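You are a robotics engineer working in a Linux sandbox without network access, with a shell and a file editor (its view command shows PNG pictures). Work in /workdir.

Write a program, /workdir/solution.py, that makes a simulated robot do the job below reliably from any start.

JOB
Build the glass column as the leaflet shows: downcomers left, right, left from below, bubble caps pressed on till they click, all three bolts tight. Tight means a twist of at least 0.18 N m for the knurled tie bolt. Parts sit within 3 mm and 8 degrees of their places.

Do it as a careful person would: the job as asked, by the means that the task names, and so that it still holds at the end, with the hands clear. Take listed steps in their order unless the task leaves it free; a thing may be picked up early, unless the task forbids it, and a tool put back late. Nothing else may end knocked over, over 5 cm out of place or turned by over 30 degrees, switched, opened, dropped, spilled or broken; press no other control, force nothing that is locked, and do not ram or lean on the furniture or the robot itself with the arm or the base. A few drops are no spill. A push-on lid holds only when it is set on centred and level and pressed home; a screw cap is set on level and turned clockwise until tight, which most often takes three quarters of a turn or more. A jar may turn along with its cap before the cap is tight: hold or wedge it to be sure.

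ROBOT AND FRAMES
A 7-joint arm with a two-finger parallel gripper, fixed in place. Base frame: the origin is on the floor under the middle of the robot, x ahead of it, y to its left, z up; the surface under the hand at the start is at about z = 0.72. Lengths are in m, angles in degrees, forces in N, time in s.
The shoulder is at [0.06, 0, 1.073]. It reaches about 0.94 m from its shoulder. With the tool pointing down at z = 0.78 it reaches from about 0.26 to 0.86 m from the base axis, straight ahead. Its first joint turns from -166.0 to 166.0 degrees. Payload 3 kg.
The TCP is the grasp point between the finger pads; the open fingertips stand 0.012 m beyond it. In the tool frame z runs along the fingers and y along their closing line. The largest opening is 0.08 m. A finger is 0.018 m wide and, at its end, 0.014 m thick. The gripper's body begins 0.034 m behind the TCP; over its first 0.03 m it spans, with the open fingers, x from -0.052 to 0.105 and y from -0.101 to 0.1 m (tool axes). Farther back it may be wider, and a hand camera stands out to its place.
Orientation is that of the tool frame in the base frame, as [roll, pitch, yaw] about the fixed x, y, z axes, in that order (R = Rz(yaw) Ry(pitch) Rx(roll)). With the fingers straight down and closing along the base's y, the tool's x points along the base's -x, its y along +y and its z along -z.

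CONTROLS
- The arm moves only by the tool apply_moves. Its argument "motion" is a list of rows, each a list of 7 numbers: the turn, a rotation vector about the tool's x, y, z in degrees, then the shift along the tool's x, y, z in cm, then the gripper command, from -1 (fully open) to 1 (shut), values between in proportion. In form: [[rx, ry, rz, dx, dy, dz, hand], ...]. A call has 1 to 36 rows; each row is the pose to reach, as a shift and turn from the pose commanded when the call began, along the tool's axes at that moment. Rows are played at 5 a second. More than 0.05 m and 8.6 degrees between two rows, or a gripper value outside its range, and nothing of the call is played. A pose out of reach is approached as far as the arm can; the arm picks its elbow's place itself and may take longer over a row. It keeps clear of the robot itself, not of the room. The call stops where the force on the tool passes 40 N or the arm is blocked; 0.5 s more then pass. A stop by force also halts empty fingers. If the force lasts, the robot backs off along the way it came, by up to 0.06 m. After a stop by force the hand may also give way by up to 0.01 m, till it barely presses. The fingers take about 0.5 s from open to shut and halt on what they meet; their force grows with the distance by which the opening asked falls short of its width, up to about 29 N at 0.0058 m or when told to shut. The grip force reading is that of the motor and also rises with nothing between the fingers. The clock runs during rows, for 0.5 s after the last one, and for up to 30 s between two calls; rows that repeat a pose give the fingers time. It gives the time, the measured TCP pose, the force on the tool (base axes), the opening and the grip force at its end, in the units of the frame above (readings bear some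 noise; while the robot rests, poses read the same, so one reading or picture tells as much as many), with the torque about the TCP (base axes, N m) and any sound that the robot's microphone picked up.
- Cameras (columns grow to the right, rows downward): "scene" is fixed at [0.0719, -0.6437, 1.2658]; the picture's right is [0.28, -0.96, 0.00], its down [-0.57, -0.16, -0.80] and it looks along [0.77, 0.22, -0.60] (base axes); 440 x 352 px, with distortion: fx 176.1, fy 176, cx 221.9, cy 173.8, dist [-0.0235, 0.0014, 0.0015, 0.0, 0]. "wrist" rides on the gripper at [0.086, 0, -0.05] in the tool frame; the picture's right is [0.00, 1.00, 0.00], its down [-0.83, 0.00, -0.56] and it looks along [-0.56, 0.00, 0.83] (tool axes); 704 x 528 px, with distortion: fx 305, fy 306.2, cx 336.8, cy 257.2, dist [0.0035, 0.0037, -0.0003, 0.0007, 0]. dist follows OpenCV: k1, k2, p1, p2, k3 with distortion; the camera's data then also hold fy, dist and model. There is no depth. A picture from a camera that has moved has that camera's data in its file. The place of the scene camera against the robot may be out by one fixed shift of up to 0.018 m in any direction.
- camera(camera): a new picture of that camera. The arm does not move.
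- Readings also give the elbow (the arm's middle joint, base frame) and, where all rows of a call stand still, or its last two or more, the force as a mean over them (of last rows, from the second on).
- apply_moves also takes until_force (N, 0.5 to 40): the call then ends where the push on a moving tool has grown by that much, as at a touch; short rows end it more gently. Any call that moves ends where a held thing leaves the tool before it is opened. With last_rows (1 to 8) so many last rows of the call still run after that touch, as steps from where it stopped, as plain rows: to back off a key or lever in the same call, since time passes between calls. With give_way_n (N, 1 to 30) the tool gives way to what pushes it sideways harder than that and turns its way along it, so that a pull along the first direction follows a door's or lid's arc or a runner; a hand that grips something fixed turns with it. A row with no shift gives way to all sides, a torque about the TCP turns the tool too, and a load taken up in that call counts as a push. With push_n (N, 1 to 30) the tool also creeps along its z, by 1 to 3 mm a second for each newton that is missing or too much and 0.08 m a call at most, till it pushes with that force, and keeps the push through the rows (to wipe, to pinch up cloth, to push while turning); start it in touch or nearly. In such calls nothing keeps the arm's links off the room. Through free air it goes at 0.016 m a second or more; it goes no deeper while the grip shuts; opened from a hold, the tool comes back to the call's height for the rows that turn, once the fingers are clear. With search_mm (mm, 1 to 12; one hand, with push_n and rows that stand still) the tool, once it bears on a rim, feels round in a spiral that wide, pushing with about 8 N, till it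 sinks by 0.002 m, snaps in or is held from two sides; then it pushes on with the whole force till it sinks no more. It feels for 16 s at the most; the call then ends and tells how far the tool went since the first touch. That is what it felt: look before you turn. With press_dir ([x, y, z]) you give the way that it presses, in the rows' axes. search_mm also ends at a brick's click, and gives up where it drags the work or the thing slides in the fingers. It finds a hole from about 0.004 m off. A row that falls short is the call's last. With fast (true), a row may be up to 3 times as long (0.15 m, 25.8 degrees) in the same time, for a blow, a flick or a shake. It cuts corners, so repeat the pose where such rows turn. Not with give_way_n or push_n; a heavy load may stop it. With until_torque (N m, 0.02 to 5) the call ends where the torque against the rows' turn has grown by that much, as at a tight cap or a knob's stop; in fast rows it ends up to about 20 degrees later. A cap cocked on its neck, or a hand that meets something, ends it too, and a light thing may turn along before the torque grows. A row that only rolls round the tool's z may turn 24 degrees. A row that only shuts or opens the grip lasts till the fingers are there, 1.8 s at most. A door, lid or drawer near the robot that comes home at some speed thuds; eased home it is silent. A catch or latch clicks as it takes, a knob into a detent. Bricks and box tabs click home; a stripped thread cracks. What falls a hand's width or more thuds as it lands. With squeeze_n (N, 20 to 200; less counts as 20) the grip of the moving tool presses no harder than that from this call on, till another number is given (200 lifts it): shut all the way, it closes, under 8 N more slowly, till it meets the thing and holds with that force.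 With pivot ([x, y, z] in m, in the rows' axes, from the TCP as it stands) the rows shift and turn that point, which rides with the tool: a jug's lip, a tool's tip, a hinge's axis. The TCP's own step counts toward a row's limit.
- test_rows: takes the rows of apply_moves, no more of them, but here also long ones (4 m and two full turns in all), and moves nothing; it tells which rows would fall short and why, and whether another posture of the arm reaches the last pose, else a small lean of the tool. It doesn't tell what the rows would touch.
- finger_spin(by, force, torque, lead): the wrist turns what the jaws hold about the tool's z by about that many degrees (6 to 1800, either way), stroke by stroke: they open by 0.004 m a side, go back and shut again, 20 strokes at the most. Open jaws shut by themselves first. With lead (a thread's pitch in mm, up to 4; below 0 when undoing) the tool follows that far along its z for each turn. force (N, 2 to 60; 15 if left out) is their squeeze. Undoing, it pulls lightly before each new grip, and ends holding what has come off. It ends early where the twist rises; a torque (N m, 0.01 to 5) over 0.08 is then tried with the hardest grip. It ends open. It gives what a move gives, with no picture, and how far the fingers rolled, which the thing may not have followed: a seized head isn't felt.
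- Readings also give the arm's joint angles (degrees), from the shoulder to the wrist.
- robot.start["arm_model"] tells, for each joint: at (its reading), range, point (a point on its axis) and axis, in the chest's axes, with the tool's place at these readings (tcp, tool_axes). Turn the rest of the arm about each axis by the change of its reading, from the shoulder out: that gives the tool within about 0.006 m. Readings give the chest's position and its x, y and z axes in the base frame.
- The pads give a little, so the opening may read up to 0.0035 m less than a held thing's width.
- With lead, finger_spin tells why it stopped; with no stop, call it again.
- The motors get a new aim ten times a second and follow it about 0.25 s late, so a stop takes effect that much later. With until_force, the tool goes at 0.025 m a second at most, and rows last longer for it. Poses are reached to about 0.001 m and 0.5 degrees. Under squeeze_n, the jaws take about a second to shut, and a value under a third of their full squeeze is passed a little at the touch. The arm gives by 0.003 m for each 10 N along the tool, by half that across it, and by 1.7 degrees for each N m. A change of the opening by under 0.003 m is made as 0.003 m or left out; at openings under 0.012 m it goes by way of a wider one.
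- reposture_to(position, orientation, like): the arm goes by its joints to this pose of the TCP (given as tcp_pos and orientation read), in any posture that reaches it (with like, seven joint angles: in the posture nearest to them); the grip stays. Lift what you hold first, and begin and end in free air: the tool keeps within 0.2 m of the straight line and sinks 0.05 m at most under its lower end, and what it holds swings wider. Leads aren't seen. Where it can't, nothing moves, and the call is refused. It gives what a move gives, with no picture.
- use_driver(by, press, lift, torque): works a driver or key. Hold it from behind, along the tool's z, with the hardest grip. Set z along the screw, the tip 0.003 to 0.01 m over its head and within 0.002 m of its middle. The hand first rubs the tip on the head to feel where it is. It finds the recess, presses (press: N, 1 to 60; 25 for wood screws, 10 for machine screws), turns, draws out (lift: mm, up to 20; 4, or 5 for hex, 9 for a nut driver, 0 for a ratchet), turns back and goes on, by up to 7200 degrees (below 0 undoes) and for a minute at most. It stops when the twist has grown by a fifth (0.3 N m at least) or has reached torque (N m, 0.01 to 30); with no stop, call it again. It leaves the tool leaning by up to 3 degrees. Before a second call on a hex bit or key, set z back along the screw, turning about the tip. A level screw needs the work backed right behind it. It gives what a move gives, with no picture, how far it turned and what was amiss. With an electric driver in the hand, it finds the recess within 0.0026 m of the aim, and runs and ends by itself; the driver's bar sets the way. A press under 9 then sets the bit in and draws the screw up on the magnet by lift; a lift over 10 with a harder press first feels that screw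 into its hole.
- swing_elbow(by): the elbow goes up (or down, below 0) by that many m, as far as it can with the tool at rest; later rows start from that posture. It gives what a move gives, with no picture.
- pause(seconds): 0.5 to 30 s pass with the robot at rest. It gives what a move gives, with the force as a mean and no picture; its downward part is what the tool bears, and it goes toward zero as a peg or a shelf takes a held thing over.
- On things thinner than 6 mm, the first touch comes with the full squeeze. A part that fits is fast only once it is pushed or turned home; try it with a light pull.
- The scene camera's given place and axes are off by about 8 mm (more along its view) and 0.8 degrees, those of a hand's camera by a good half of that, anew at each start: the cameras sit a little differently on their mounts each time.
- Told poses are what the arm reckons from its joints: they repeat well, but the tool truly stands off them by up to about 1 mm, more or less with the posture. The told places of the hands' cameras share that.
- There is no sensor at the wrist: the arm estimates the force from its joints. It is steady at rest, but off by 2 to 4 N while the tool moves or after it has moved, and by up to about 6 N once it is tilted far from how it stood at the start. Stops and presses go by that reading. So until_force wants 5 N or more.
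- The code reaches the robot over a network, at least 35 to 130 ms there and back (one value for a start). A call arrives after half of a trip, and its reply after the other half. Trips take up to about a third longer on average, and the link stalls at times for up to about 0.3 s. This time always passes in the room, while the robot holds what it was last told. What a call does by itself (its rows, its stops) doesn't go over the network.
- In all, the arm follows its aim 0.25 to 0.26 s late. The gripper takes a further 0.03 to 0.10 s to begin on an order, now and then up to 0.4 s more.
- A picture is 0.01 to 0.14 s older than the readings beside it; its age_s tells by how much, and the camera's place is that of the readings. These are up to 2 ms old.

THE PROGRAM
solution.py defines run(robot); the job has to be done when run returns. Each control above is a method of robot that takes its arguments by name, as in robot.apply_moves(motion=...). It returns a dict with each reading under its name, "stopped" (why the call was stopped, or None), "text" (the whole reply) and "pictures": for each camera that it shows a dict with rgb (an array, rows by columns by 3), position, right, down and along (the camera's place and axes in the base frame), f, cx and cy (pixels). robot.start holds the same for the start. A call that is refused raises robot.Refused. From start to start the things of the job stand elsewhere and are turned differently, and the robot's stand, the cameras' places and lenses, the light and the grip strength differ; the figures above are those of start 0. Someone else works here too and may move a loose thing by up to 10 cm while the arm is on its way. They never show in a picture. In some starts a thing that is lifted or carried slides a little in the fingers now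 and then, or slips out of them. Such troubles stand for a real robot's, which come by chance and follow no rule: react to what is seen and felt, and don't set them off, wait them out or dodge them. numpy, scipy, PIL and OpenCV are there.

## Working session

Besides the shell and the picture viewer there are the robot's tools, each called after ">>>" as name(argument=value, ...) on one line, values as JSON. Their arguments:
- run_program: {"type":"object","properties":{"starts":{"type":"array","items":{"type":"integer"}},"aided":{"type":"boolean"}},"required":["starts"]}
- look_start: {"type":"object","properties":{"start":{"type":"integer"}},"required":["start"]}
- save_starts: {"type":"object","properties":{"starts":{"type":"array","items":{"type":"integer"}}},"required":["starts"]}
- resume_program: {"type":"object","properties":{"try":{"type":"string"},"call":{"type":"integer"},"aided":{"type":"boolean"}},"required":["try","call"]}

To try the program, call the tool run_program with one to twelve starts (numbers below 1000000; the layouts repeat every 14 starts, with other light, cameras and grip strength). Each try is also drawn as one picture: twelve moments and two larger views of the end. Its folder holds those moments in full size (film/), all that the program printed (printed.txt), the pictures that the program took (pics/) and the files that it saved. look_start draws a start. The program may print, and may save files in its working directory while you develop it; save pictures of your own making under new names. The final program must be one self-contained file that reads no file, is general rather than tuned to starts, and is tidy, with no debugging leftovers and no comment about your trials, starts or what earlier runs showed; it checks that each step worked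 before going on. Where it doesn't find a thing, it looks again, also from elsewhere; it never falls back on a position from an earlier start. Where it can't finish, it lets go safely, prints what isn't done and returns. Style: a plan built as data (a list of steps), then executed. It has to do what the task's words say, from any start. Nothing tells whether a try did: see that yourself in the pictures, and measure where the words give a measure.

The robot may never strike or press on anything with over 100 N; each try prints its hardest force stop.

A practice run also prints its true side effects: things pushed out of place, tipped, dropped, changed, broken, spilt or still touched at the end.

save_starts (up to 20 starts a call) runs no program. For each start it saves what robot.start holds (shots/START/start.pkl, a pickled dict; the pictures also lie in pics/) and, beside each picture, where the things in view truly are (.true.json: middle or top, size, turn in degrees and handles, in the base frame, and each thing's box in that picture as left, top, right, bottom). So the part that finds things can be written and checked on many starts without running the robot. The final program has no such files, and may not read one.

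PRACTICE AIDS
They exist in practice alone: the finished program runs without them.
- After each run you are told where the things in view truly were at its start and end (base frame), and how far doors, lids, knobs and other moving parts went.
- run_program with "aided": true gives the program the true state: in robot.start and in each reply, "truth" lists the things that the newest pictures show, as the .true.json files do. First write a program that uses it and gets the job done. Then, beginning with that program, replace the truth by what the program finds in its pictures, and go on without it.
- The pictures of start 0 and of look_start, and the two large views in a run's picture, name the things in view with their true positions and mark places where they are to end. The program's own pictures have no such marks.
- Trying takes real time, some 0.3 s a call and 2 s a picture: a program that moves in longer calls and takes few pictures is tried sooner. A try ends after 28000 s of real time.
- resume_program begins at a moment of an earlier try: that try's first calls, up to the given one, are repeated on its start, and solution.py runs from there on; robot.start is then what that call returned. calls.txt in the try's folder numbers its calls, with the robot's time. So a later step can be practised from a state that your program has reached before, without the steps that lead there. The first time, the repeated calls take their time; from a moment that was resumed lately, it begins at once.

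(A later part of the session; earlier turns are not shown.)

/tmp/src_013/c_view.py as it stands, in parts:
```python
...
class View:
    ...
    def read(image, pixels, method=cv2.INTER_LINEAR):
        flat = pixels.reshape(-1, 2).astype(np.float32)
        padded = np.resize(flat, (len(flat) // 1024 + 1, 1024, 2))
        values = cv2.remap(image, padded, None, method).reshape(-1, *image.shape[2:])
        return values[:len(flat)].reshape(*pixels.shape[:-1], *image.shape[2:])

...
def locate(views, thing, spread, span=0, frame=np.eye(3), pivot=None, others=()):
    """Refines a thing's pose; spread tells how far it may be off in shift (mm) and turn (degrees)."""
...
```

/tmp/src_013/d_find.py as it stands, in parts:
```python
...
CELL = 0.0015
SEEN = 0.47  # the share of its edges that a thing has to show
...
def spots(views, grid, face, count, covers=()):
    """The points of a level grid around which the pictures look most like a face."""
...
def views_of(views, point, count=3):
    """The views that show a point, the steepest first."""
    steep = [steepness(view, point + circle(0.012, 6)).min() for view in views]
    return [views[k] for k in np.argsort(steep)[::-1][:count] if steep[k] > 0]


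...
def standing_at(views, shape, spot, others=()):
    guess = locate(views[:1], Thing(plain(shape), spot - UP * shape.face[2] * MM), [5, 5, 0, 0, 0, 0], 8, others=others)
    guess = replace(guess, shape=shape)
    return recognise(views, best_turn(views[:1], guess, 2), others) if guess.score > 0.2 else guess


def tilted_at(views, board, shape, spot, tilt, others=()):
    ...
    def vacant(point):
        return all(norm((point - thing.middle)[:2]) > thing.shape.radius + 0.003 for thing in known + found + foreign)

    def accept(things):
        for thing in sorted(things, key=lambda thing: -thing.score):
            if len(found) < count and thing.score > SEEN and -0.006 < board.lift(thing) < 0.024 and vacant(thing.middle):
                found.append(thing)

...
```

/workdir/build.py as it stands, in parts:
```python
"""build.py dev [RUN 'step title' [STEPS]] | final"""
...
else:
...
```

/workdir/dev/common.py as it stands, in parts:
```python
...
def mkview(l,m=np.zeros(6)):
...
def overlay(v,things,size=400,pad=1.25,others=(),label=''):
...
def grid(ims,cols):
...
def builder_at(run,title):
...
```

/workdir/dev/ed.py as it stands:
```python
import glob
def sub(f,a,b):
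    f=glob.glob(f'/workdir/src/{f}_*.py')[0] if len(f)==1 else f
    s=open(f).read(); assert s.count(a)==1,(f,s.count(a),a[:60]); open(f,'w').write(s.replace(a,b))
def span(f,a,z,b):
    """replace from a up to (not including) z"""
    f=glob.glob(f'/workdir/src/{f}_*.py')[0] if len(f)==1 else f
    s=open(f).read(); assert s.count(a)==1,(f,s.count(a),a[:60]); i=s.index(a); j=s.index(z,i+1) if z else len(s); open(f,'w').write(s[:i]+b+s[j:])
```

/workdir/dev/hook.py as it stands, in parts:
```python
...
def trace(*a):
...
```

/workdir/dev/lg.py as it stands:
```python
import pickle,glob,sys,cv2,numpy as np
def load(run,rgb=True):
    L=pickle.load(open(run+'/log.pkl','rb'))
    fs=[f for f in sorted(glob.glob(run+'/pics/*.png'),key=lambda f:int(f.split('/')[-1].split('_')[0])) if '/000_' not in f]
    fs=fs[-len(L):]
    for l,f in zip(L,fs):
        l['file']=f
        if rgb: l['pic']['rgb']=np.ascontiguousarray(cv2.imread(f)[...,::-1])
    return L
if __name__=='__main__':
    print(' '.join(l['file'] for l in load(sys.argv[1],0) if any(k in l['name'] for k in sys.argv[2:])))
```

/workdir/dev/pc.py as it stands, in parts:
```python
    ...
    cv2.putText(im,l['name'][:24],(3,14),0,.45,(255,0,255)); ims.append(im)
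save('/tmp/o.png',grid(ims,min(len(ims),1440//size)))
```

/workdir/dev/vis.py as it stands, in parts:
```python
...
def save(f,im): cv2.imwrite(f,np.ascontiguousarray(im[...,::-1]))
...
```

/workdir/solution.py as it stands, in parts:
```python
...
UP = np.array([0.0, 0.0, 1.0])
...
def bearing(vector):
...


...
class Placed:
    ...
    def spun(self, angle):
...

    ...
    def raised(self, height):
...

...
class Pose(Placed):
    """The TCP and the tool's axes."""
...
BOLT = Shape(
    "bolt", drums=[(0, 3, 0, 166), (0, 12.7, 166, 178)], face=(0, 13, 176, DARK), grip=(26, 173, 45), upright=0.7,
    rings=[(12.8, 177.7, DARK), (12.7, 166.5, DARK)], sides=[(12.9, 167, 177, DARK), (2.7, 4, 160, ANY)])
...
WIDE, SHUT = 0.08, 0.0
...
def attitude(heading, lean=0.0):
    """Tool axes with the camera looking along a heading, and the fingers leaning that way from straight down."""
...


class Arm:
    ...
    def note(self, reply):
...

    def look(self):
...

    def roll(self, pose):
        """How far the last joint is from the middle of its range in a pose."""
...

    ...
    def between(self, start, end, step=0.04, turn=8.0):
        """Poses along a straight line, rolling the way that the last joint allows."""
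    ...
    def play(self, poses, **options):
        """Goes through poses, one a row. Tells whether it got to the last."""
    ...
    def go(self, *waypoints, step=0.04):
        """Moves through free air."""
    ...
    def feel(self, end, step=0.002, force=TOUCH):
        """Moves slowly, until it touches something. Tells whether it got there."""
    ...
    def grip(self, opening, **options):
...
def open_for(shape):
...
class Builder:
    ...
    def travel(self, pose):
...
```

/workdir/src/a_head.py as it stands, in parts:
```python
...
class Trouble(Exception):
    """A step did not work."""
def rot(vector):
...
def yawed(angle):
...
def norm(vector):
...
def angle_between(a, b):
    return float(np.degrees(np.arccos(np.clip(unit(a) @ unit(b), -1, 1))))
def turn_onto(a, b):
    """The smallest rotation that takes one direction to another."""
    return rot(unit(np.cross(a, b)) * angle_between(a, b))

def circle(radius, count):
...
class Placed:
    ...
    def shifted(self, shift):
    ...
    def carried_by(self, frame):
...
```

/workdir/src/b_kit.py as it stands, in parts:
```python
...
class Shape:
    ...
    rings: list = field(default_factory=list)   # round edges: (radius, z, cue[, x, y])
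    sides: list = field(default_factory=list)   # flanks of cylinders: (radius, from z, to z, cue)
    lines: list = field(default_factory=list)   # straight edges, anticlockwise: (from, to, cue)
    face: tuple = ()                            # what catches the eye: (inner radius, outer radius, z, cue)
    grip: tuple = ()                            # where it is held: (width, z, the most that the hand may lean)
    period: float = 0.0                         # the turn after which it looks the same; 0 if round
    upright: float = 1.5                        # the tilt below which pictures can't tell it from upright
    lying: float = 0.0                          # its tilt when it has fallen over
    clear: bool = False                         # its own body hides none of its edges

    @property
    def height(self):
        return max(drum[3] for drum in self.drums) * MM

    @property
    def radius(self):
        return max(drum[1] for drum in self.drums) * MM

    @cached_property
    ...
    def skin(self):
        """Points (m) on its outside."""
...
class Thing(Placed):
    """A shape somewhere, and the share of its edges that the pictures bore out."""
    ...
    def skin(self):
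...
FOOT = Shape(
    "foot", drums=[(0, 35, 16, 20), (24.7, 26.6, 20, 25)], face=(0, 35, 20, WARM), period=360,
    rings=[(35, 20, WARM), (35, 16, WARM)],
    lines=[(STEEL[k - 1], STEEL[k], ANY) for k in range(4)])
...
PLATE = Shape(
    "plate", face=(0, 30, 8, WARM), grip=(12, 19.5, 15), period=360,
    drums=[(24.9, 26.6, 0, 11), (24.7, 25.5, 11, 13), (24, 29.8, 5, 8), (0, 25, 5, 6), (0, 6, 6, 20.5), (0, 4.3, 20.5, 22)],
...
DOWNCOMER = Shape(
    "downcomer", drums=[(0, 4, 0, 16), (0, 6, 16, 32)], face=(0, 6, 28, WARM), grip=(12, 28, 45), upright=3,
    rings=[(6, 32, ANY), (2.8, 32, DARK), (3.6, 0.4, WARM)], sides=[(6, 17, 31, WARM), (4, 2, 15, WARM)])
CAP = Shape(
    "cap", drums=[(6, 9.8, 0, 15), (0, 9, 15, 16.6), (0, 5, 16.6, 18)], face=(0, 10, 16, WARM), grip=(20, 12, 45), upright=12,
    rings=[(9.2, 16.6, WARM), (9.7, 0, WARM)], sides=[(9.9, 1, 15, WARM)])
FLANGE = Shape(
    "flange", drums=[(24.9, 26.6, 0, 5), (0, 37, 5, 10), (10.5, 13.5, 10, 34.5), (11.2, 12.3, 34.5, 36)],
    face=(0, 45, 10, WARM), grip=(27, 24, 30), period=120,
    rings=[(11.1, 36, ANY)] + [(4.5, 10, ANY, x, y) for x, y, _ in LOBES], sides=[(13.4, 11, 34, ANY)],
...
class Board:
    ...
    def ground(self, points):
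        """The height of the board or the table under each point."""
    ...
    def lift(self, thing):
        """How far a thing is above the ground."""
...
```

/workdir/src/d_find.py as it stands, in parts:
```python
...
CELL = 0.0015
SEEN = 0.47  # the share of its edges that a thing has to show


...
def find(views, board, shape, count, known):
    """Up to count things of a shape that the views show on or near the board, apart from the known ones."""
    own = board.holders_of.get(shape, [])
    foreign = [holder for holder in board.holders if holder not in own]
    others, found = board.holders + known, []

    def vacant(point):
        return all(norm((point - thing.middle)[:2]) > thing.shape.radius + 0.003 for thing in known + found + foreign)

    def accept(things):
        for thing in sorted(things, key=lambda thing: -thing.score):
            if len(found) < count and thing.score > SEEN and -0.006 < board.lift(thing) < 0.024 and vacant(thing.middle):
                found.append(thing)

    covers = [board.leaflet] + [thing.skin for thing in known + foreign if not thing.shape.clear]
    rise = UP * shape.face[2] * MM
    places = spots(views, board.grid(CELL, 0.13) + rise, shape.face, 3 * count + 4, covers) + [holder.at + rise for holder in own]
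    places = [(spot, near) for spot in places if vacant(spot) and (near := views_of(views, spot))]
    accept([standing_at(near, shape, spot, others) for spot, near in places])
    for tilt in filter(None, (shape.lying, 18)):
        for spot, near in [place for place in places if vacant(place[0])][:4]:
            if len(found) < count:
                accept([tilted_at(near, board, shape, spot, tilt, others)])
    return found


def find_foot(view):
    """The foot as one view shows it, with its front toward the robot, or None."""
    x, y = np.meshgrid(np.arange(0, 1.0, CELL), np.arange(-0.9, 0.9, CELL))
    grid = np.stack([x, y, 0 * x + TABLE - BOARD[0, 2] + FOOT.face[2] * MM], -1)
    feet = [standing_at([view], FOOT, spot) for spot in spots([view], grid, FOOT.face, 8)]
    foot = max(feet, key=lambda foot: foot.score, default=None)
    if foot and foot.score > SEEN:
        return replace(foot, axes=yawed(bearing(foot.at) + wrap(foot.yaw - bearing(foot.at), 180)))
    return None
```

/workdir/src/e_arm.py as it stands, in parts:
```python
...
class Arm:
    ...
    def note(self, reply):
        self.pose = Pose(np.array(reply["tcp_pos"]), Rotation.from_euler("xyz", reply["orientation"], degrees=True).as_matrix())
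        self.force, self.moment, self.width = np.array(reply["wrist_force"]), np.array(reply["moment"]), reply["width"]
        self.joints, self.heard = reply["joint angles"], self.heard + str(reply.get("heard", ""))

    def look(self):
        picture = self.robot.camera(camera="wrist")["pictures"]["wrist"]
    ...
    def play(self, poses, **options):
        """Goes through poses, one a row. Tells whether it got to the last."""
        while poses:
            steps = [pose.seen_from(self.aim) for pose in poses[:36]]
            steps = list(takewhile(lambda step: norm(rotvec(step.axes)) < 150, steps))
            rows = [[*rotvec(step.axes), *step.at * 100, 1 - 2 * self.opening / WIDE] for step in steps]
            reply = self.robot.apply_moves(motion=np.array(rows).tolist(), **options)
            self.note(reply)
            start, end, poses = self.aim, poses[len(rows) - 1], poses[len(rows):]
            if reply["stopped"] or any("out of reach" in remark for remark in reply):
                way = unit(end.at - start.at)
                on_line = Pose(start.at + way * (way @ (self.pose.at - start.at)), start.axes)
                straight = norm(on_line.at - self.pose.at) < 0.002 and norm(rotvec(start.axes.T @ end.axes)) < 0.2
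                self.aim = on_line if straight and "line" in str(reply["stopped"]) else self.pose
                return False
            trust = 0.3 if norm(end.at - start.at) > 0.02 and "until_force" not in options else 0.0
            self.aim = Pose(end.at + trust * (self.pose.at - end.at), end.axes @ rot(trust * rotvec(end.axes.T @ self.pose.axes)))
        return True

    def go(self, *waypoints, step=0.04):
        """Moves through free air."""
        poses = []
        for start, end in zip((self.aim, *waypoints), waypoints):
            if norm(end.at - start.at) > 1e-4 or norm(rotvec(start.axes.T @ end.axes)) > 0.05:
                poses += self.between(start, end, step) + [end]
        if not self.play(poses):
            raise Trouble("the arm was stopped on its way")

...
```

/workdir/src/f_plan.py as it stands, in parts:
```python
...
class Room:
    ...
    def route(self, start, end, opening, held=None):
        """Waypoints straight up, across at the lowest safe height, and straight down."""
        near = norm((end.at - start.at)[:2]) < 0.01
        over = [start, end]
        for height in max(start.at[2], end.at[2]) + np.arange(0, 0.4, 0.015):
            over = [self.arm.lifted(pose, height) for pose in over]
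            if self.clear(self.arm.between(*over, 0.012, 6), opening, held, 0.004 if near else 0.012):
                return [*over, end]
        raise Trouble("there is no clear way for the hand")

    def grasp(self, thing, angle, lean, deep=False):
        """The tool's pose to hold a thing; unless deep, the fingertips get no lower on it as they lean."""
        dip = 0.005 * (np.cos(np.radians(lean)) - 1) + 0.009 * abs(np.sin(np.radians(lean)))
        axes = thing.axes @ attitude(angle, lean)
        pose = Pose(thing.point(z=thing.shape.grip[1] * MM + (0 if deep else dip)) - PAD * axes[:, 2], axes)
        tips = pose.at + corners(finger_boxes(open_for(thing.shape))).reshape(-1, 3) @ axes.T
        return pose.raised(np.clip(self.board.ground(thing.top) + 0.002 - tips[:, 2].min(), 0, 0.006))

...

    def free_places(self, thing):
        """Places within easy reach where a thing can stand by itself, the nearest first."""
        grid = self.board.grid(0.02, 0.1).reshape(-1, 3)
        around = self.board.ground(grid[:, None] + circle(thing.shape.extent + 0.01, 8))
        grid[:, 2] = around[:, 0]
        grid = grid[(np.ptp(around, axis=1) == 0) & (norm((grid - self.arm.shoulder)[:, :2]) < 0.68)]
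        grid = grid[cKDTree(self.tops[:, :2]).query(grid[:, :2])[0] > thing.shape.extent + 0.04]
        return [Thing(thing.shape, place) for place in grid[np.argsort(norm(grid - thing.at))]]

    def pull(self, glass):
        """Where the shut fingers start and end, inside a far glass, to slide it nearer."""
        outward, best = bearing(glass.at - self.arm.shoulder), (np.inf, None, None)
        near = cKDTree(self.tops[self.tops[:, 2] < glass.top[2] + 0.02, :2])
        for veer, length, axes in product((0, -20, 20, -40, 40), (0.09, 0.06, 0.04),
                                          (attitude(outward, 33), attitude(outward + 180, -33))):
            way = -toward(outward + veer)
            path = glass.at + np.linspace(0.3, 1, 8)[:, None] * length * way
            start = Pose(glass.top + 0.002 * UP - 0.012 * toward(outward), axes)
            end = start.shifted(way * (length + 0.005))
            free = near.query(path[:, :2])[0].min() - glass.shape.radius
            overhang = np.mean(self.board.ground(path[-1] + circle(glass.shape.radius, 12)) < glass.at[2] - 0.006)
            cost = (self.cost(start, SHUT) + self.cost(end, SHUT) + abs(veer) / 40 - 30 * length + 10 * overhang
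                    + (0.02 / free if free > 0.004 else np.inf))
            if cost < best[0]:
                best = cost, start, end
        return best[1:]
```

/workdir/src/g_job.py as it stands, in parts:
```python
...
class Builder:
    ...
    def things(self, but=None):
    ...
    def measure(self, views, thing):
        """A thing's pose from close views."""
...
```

```bash
cd /workdir/dev; grep -h 'run down' ../runs/019_start3[01]/trace.txt | cut -c1-170; cat > turn.py <<'E'
"""true total turn of each bolt after each tightening round"""
import sys,glob,re
for f in sorted(glob.glob(f'/workdir/runs/{sys.argv[1]}*/trace.txt')):
    s=open(f).read(); y0=[int(x) for x in re.findall(r'placed bolt.*? y-?\d+/(-?\d+)',s)][-3:]
    R=[[int(x) for x in re.findall(r' y-?\d+/(-?\d+)',l)] for l in re.findall(r' round .*',s)]
    if R: print(f[-17:-10],' | '.join(' '.join('%d'%((y0[k]-r[k]-2000)%360) for r in R if len(r)>=3) for k in range(3)))
E
python turn.py 019; python - <<E
import pickle
for r in (28,30,31,32,33,35,36,38):
    M=pickle.load(open(f'/workdir/runs/019_start{r}/moves.pkl','rb'))
    print(r,max(o['finger_force'] for n,k,o in M),[round(o['moment'][2],2) for n,k,o in M if k.get('fast') and 'until_torque' not in k and o['width']<.03])
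E
```

```text
    . 434 622s run down bolt[567.4,-411.4,734.5] s71 t0.0 err[0.2,0.7,-5.4] T0 y-0/-55; [-0.14 -0.09 -5.1 ]
    . 487 712s run down bolt[544.7,-324.7,736.0] s75 t0.0 err[0.6,-0.6,-3.8] T0 y-0/18; [ 0.91 -0.31 -3.77]
    . 545 806s run down bolt[480.1,-387.5,737.1] s73 t0.0 err[-0.1,0.6,-2.8] T0 y-0/-22; [ 0.16  0.33 -2.91]
    . 436 633s run down bolt[691.9,111.0,742.0] s74 t0.0 err[-0.3,-0.1,0.3] T0 y-0/-28; [-0.34 -0.03  0.92]
    . 496 730s run down bolt[614.1,155.8,737.6] s70 t0.0 err[-0.1,-0.4,-4.2] T0 y0/50; [ 0.22  0.15 -4.08]
    . 549 818s run down bolt[614.0,65.8,738.5] s71 t0.0 err[-0.2,-0.4,-3.3] T0 y0/21; [ 0.26  0.1  -3.28]
start28 125 168 187 187 185 | 135 166 181 183 184 | 127 174 181 183 184
start30 125 169 186 186 187 | 125 162 179 179 180 | 122 160 177 180 181
start31 124 169 178 178 179 179 | 126 167 172 174 175 175 | 124 170 173 173 174 175
start32 122 167 184 185 185 186 | 124 166 179 183 183 184 | 125 170 179 182 182 183
start33 124 169 176 177 177 178 | 125 165 172 174 174 175 | 124 165 171 172 173 173
start35 124 169 183 184 184 | 125 166 176 178 179 | 139 184 198 199 199
start36 124 169 174 174 175 | 139 176 177 177 178 | 123 158 171 172 173
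start38 124 169 182 184 184 | 126 166 177 182 184 | 125 172 179 180 180
28 37.8 [0.04, 0.0, 0.02, 0.2, 0.39, 0.15, 0.17, 0.01, 0.17, 0.18, 0.08, 0.24, 0.22, 0.01]
30 30.8 [-0.03, 0.09, 0.07, 0.0, 0.31, 0.2, 0.17, 0.33, -0.06, 0.06, 0.25, -0.03]
31 27.8 [0.25, 0.18, 0.41, 0.65, 0.04, 0.32, 0.33, 0.01, 0.29, 0.31, 0.13, 0.41, 0.26, -0.1, 0.03]
32 35.8 [0.11, 0.48, 0.39, 0.25, 0.21, 0.1, 0.14, 0.3, 0.35, 0.55, 0.35, 0.39, 0.3, 0.32]
33 22.8 [0.31, 0.24, 0.04, -0.09, 0.17, 0.27, 0.04, 0.37, 0.24, 0.07, 0.41, 0.26, 0.16]
35 31.8 [-0.06, 0.22, 0.19, 0.18, 0.46, 0.25, 0.05, 0.35, 0.34, -0.05, 0.47, 0.32, 0.26]
36 27.0 [0.06, 0.15, 0.09, 0.25, 0.0, 0.42, 0.49, 0.0, 0.19, 0.19, 0.1, 0.28, 0.28]
38 44.6 [0.1, 0.07, 0.53, -0.02, -0.02, -0.18, 0.03, 0.21, -0.09, 0.18, 0.24, -0.04]
```

```bash
cd /workdir; python - <<E
import pickle,numpy as np
for r in (28,30,31,32,33,35,36,38):
    M=pickle.load(open(f'/workdir/runs/019_start{r}/moves.pkl','rb'))
    print(r,np.median([o['finger_force'] for n,k,o in M if 'until_torque' in k]),np.median([o['width'] for n,k,o in M if 'until_torque' in k]),np.median([o['finger_force'] for n,k,o in M if n<350 and k['motion'][0][6]==1 and .02<o['width']<.027]),np.median([o['finger_force'] for n,k,o in M if n<350 and k['motion'][0][6]==1 and .05<o['width']]), np.std([o['moment'][2] for n,k,o in M if n<350]).round(3))
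E
python build.py dev 019_start33 'tighten the bolts' 1; cat >> solution.py <<'E'

def _mean(arm,n=30):
    m=[]
    for _ in range(n): arm.play([arm.aim]); m.append(arm.moment[2])
    return float(np.mean(m))
_t=Builder.tighten
def _tighten(self,names):
    _t(self,names); arm=self.arm
    for name in names:
        bolt=self.built[name]; knob=bolt.top-UP*.006
        start=Pose(knob+0.002*UP,attitude(bearing(bolt.at-arm.shoulder)+45+20))
        arm.opening=open_for(BOLT); self.travel(start.raised(.025)); arm.feel(start,.005)
        a=_mean(arm); arm.grip(SHUT,squeeze_n=200); out=[a]
        for k in range(3):
            arm.play(arm.between(arm.aim,arm.aim.spun(5),turn=1.5)); out.append(_mean(arm))
        f=SPY.o['finger_force']; arm.grip(open_for(BOLT)); out.append(_mean(arm)); arm.look()
        trace('twist',np.array(out),f,bolt)
Builder.tighten=_tighten
E
```

```text
28 37.1 0.0246 37.150000000000006 36.95 0.066
30 30.0 0.0247 30.0 29.8 0.06
31 27.1 0.0248 27.0 26.9 0.091
32 35.0 0.0246 34.9 34.9 0.096
33 22.0 0.025 22.1 22.0 0.104
35 31.0 0.0246 nan 30.9 0.1
36 25.9 0.025 26.0 26.0 0.083
38 34.3 0.0246 43.9 44.1 0.057
resume at call 584
1308 lines
numpy/_core/fromnumeric.py:3860: RuntimeWarning: Mean of empty slice.
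  return _methods._mean(a, axis=axis, dtype=dtype,
numpy/_core/_methods.py:144: RuntimeWarning: invalid value encountered in scalar divide
  ret = ret.dtype.type(ret / rcount)
```

>>> resume_program(try="019_start33", call=584, aided=true)

```text
start 33: the program ran to its end; ended at 1461 s after 589 calls; force stops 0; side effects: none; picture: runs/020_start33/film.png
truly, at the start (base frame, m): sight glass middle [0.796, 0.472, 0.749], turned 0.0 degrees; bubble plate middle [0.77, 0.28, 0.75], turned 90.0 degrees; brass downcomer middle [0.595, -0.04, 0.75], turned -90.0 degrees; sight glass middle [0.765, 0.38, 0.749], turned -90.0 degrees; bubble plate middle [0.68, 0.28, 0.75], turned -90.0 degrees; brass downcomer middle [0.595, -0.095, 0.75], turned -90.0 degrees; sight glass middle [0.682, 0.485, 0.749], turned -55.0 degrees; bubble plate middle [0.59, 0.28, 0.75], turned 90.0 degrees; brass downcomer middle [0.595, -0.15, 0.75], turned -90.0 degrees; sight glass middle [0.611, 0.365, 0.749], turned 73.0 degrees; three-lobed head flange middle [0.648, -0.235, 0.757], turned -90.0 degrees; dial thermometer middle [0.804, 0.059, 0.751], turned -66.0 degrees; bubble cap middle [0.716, -0.008, 0.741], turned 49.0 degrees; bubble cap middle [0.627, -0.092, 0.741], turned -77.0 degrees; bubble cap middle [0.655, -0.15, 0.741], turned -90.0 degrees; knurled tie bolt middle [0.77, -0.05, 0.821], turned -90.0 degrees
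truly, at the end (base frame, m): sight glass middle [0.64, 0.109, 0.88], turned -85.0 degrees; bubble plate middle [0.64, 0.109, 0.866], turned 89.0 degrees; sight glass middle [0.64, 0.11, 0.769], turned -105.0 degrees; bubble plate middle [0.641, 0.11, 0.792], turned 90.0 degrees; sight glass middle [0.64, 0.109, 0.843], turned -101.0 degrees; bubble plate middle [0.64, 0.109, 0.829], turned -90.0 degrees; sight glass middle [0.641, 0.109, 0.806], turned 137.0 degrees; three-lobed head flange middle [0.653, 0.11, 0.91], turned -91.0 degrees; dial thermometer middle [0.804, 0.059, 0.751], turned -66.0 degrees; knurled tie bolt middle [0.692, 0.109, 0.828], turned -129.0 degrees; knurled tie bolt middle [0.614, 0.155, 0.828], turned -43.0 degrees; knurled tie bolt middle [0.613, 0.065, 0.828], turned -72.0 degrees; column foot middle [0.645, 0.11, 0.744], turned -90.0 degrees; column kit board middle [0.67, 0.11, 0.748], turned -90.0 degrees
the column is built
```

```bash
cd /workdir; grep -E 'twist|round' runs/020_start33/trace.txt | sed -E 's/(bolt|flan|err)\[[^]]*\]//g; s/ s[0-9]+ t[0-9.]+ +T[0-9]+//g' | cut -c1-150
```

```text
    . 601 919s round  y-0/-74;  y-0/6;  y-0/-23;  y-1/-90;
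    . 620 952s round  y-0/-124;  y-0/-35;  y-0/-59;  y-1/-90;
    . 639 981s round  y-0/-128;  y-0/-43;  y-0/-69;  y-1/-90;
    . 657 1010s round  y-0/-128;  y-0/-44;  y-0/-71;  y-1/-90;
    . 676 1040s round  y-0/-129;  y-0/-44;  y-0/-71;  y-1/-90;
    . 694 1069s round  y-0/-129;  y-0/-45;  y-0/-72;  y-1/-91;
    . 856 1202s twist [ 0.14 -0.04  0.08  0.11  0.04] 21.70  y-0/-129;
    . 1014 1331s twist [ 0.09  0.02  0.02 -0.13 -0.07] 21.90  y-0/-43;
    . 1172 1460s twist [ 0.08 -0.04  0.05  0.1   0.02] 22.40  y-0/-72;
```

```bash
cd /workdir; python build.py dev 019_start33 'tighten the bolts' 1; cat >> solution.py <<'E'

_t=Builder.tighten
def _tighten(self,names):
    _t(self,names); arm=self.arm
    for name in names:
        bolt=self.built[name]; knob=bolt.top-UP*.006
        start=Pose(knob+0.002*UP,attitude(bearing(bolt.at-arm.shoulder)+45+20))
        arm.opening=open_for(BOLT); self.travel(start.raised(.025)); arm.feel(start,.005)
        if name==names[0]:
          for shut in (0,1):
            out=[]
            for th in ((.06,.1,.14,.18,.22),(.25,.3,.35,.4,.5))[shut]:
                r=[]
                for k in range(4):
                    arm.grip(open_for(BOLT)); arm.go(start); arm.grip(SHUT if shut else open_for(BOLT))
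                    ok=arm.play(arm.between(arm.aim,arm.aim.spun(24),turn=6.1),until_torque=th); r.append('-' if ok else '%.0f'%(arm.roll(start)-arm.roll(arm.pose)))
                out.append('%.2f:'%th+','.join(r))
            arm.grip(open_for(BOLT)); arm.look(); trace('twist',shut,*out,bolt)
        if name==names[1]:
            o=arm.robot.finger_spin(by=40,force=30,torque=.3,lead=1); arm.note(o); arm.aim=arm.pose; print('twist',o['text'][:600].replace('\n',' | ')); arm.look(); trace('twist',bolt)
        arm.go(arm.aim.raised(.03))
Builder.tighten=_tighten
E
```

```text
resume at call 584
1308 lines
```

>>> resume_program(try="019_start33", call=584, aided=true)

```text
start 33: the program ran to its end; ended at 1297 s after 289 calls; force stops 0; side effects: none; picture: runs/021_start33/film.png
truly, at the start (base frame, m): sight glass middle [0.796, 0.472, 0.749], turned 0.0 degrees; bubble plate middle [0.77, 0.28, 0.75], turned 90.0 degrees; brass downcomer middle [0.595, -0.04, 0.75], turned -90.0 degrees; sight glass middle [0.765, 0.38, 0.749], turned -90.0 degrees; bubble plate middle [0.68, 0.28, 0.75], turned -90.0 degrees; brass downcomer middle [0.595, -0.095, 0.75], turned -90.0 degrees; sight glass middle [0.682, 0.485, 0.749], turned -55.0 degrees; bubble plate middle [0.59, 0.28, 0.75], turned 90.0 degrees; brass downcomer middle [0.595, -0.15, 0.75], turned -90.0 degrees; sight glass middle [0.611, 0.365, 0.749], turned 73.0 degrees; three-lobed head flange middle [0.648, -0.235, 0.757], turned -90.0 degrees; dial thermometer middle [0.804, 0.059, 0.751], turned -66.0 degrees; bubble cap middle [0.716, -0.008, 0.741], turned 49.0 degrees; bubble cap middle [0.627, -0.092, 0.741], turned -77.0 degrees; bubble cap middle [0.655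, -0.15, 0.741], turned -90.0 degrees; knurled tie bolt middle [0.77, -0.05, 0.821], turned -90.0 degrees
truly, at the end (base frame, m): sight glass middle [0.64, 0.109, 0.88], turned -85.0 degrees; bubble plate middle [0.64, 0.109, 0.866], turned 89.0 degrees; sight glass middle [0.64, 0.11, 0.769], turned -105.0 degrees; bubble plate middle [0.641, 0.11, 0.792], turned 90.0 degrees; sight glass middle [0.64, 0.109, 0.843], turned -101.0 degrees; bubble plate middle [0.64, 0.109, 0.829], turned -90.0 degrees; sight glass middle [0.641, 0.109, 0.806], turned 137.0 degrees; three-lobed head flange middle [0.653, 0.11, 0.91], turned -91.0 degrees; dial thermometer middle [0.804, 0.059, 0.751], turned -66.0 degrees; knurled tie bolt middle [0.692, 0.109, 0.828], turned -132.0 degrees; knurled tie bolt middle [0.614, 0.155, 0.828], turned -45.0 degrees; knurled tie bolt middle [0.613, 0.065, 0.828], turned -73.0 degrees; column foot middle [0.645, 0.11, 0.744], turned -90.0 degrees; column kit board middle [0.67, 0.11, 0.748], turned -90.0 degrees
the column is built
```

```bash
cd /workdir; grep -E 'twist|spin' runs/021_start33/trace.txt | sed -E 's/(bolt|flan|err)\[[^]]*\]//g; s/ s[0-9]+ t[0-9.]+ +T[0-9]+//g' | cut -c1-650
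```

```text
    . 781 1171s twist 0 0.06:-,18,-,4 0.10:5,-,-,- 0.14:-,-,11,- 0.18:-,-,-,- 0.22:-,-,-,-  y-0/-128;
    . 863 1272s twist 1 0.25:11,9,9,9 0.30:10,11,11,10 0.35:11,-,11,12 0.40:12,-,-,13 0.50:-,-,-,-  y-0/-132;
    . 867 0s finger_spin {'by': 40, 'force': 30, 'torque': 0.3, 'lead': 1} [33.1, 16.9, -17.7, 121.1, 7.3, 43.1, -49.7] [0.2139, 0.07, 1.352] {'fingers rolled': 21.0, 'strokes': 2}
twist time_s: 1290.3 | tcp_pos: [0.6141, 0.1554, 0.9199] | orientation: [180.0, -0.2, -119.6] | wrist_force: [0.0, -0.9, -0.3] | mean force: [-0.05, -0.83, -0.25] | moment: [0.17, 0.12, 0.06] | width: 0.0397 | finger_force: 0.2 | joint angles: [33.1, 16.9, -17.7, 121.1, 7.3, 43.1, -49.7] | elbow: [0.2139, 0.07, 1.352] | chest position: [-0.0001, 0.0001, 1.0729] | chest axes: [[1.0, 0.0, 0.0], [0.0, 1.0, 0.0], [0.0, 0.0, 1.0]] | fingers rolled: 21.0 | strokes: 2 | stopped: the twist at the wrist rose to the torque asked for
    . 868 1290s twist  y-0/-45;
```

```bash
cd /workdir/dev; python - <<E
from common import *
r='019_start30'; L=load('../runs/'+r,0); b=builder_at(r,'screw bolt 2 in'); ims=[]
i=[i for i,l in enumerate(L) if 'run down' in l['name']][0]
V=[]
for l in (L[i],L[i-1]):
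    l['pic']['rgb']=np.ascontiguousarray(cv2.imread(l['file'])[...,::-1]); V.append(mkview(l,l['mount']))
g=b.built['bolt 1'].raised(-.0058); s=b.measure(V,g); print(s.at-g.at,s.score, V[0].eye-V[1].eye)
t=locate(V,g,[1,1,1,0,0,0],others=b.things(b.built['bolt 1'])); print((t.at-g.at)*1000,t.score)
save('/tmp/o.png',grid([overlay(v,[replace(x,shape=replace(BOLT,sides=BOLT.sides[:1]))],340,1.8) for x in (g,s) for v in V],4))
E
```

```text
[-0.   -0.   -0.01] 0.7183098591549296 [-0.03 -0.06  0.02]
[ 0.15 -0.2   0.01] 0.816
```

View /tmp/o.png

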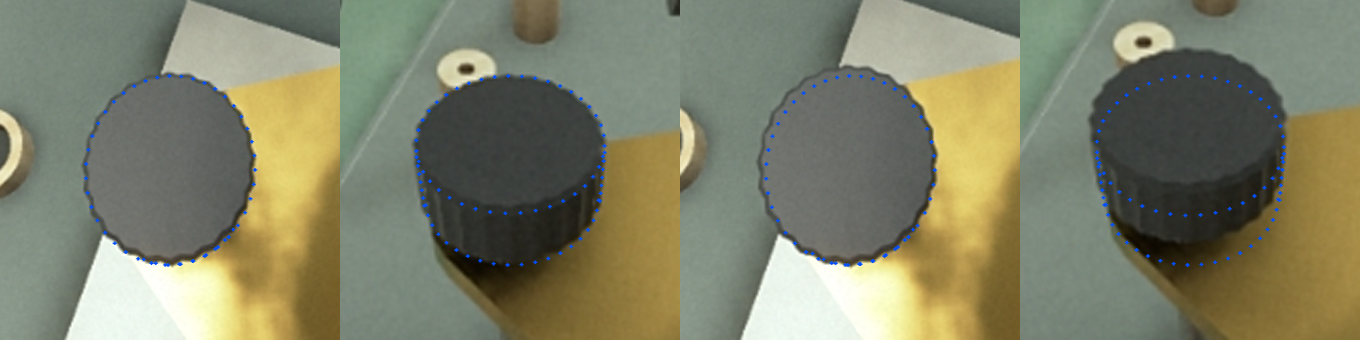

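```bash
cd /workdir/dev; cp -r ../src /tmp/src_019; python - <<'E'
from ed import *
sub('a','''-1, 1))))
def turn_onto''','''-1, 1))))


def turn_onto''')
# ---- kit
sub('b','''    clear: bool = False                         # its own body hides none of its edges
''','''    clear: bool = False                         # its own body hides none of its edges
    evident: float = 0.45                       # the share of its edges that it has to show from afar
''')
sub('b','grip=(12, 19.5, 15), period=360,','grip=(12, 19.5, 15), period=360, evident=0.3,')
sub('b','''grip=(12, 28, 45), upright=3,
''','''grip=(12, 28, 45),
    upright=3, lying=90, evident=0.65,
''')
sub('b','''grip=(20, 12, 45), upright=12,
''','''grip=(20, 12, 45),
    upright=12, lying=90, evident=0.42,
''')
sub('b','grip=(27, 24, 30), period=120,','grip=(27, 24, 30), period=120, evident=0.52,')
# ---- find
sub('d','''SEEN = 0.47  # the share of its edges that a thing has to show
''','''LOW = 0.024  # the most that a loose thing is above the ground, on a holder or on the foot
''')
sub('d','thing.score > SEEN and -0.006 < board.lift(thing) < 0.024','thing.score > shape.evident and -0.006 < board.lift(thing) < LOW')
sub('d','foot.score > SEEN','foot.score > FOOT.evident')
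span('d','    places = spots(views, board.grid','    return found','''    places = [holder.at + rise for holder in own]
    if shape is not BOLT:  # a bolt stands nowhere but in a holder
        places = spots(views, board.grid(CELL, 0.13) + rise, shape.face, 3 * count + 4, covers) + places
    places = [(spot, near) for spot in places if vacant(spot) and (near := views_of(views, spot))]
    accept([standing_at(near, shape, spot, others) for spot, near in places])
    for tilt in filter(None, (shape.lying, 18 * (shape is not BOLT))):
        if len(found) < count:
            accept([tilted_at(near, board, shape, spot, tilt, others) for spot, near in places if vacant(spot)][:6])
''')
sub('d','''        if len(found) < count:
            accept([tilted_at(near, board, shape, spot, tilt, others) for spot, near in places if vacant(spot)][:6])
''','''        places = [(spot, near) for spot, near in places if vacant(spot) and len(found) < count][:6]
        accept([tilted_at(near, board, shape, spot, tilt, others) for spot, near in places])
''')
# ---- arm
sub('e','''        self.joints, self.heard = reply["joint angles"], self.heard + str(reply.get("heard", ""))
''','''        self.joints, self.heard = reply["joint angles"], self.heard + str(reply.get("heard", ""))
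        self.stopped = reply.get("stopped") or next((remark for remark in reply if "out of reach" in remark), None)
''')
sub('e','''if reply["stopped"] or any("out of reach" in remark for remark in reply):''','if self.stopped:')
sub('e','''"line" in str(reply["stopped"]) else''','"line" in self.stopped else')
sub('e','''Trouble("the arm was stopped on its way")''','''Trouble(f"the arm did not get where it should: {self.stopped}")''')
# ---- plan
span('f','\n    def pull(',None,'\n\n')
sub('f','''        over = [start, end]
        for height in max(start.at[2], end.at[2]) + np.arange(0, 0.4, 0.015):''','''        over, hanging = [start, end], start.at[2] - held.carried_by(start).skin[:, 2].min() if held else 0.012
        lowest = 0 if near else self.board.frame.at[2] + HEADROOM + hanging
        for height in max(start.at[2], end.at[2], lowest) + np.arange(0, 0.4, 0.015):''')
sub('f','''LEANS =''','''HEADROOM = 0.045  # over the board, where the small parts stand
LEANS =''')
sub('f','''        return pose.raised(np.clip(self.board.ground(thing.top) + 0.002 - tips[:, 2].min(), 0, 0.006))''','''        ground = max(self.board.ground(thing.top), thing.skin[:, 2].min())
        return pose.raised(np.clip(ground + 0.0015 - tips[:, 2].min(), 0, 0.006))''')
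span('f','    def free_places',None,'''    def free_places(self, thing):
        """A thing as it would lie in the open within easy reach, pointing one way or another; the roomiest places first."""
        grid = self.board.grid(0.03, 0).reshape(-1, 3)
        flat = np.ptp(self.board.ground(grid[:, None] + circle(0.035, 8)), axis=1) == 0
        grid = grid[flat & (norm((grid - self.arm.shoulder)[:, :2]) < 0.74)]
        for spot in grid[np.argsort(-cKDTree(self.tops[:, :2]).query(grid[:, :2])[0])][:3]:
            for angle in range(0, 360, 45):
                place = Thing(thing.shape, thing.at, yawed(angle) @ rot([0, thing.shape.lying, 0]))
                place = place.shifted(spot - place.middle)
                yield place.raised(-self.board.lift(place))


''')
E
grep -n "line" ../runs/019_start29/trace.txt | grep -v lined | head -3; python - <<E
import pickle,collections,re,glob
C=collections.Counter()
for f in glob.glob('/workdir/runs/019*/moves.pkl'):
    for n,k,o in pickle.load(open(f,'rb')):
        C[re.sub(r'[\d.]+','#',str(o['stopped']))]+=1; C['heard '+str(o.get('heard'))]+=1
        for a in o: C['key '+re.sub(r'[\d.]+','#',a)]+=1
for k,v in C.items():
    if not k.startswith('key') or v<3000: print(v,k[:260])
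E
```

```text
4873 None
5031 heard None
1016 key mean force
2 stopped in row #: the held thing left the tool; the commanded pose is now the measured one
185 key stopped in row #
56 stopped in row #: the force on the tool changed by as much as was asked; the commanded pose now lies on the row's line, as far along as the tool got
27 heard snap
27 key heard
122 stopped in row #: the torque grew by the amount asked; the commanded pose is now the measured one
5 stopped in row #: the force on the tool passed its limit at # N (the readings are from after the stop); the commanded pose is now the measured one
6 key stops so far
```

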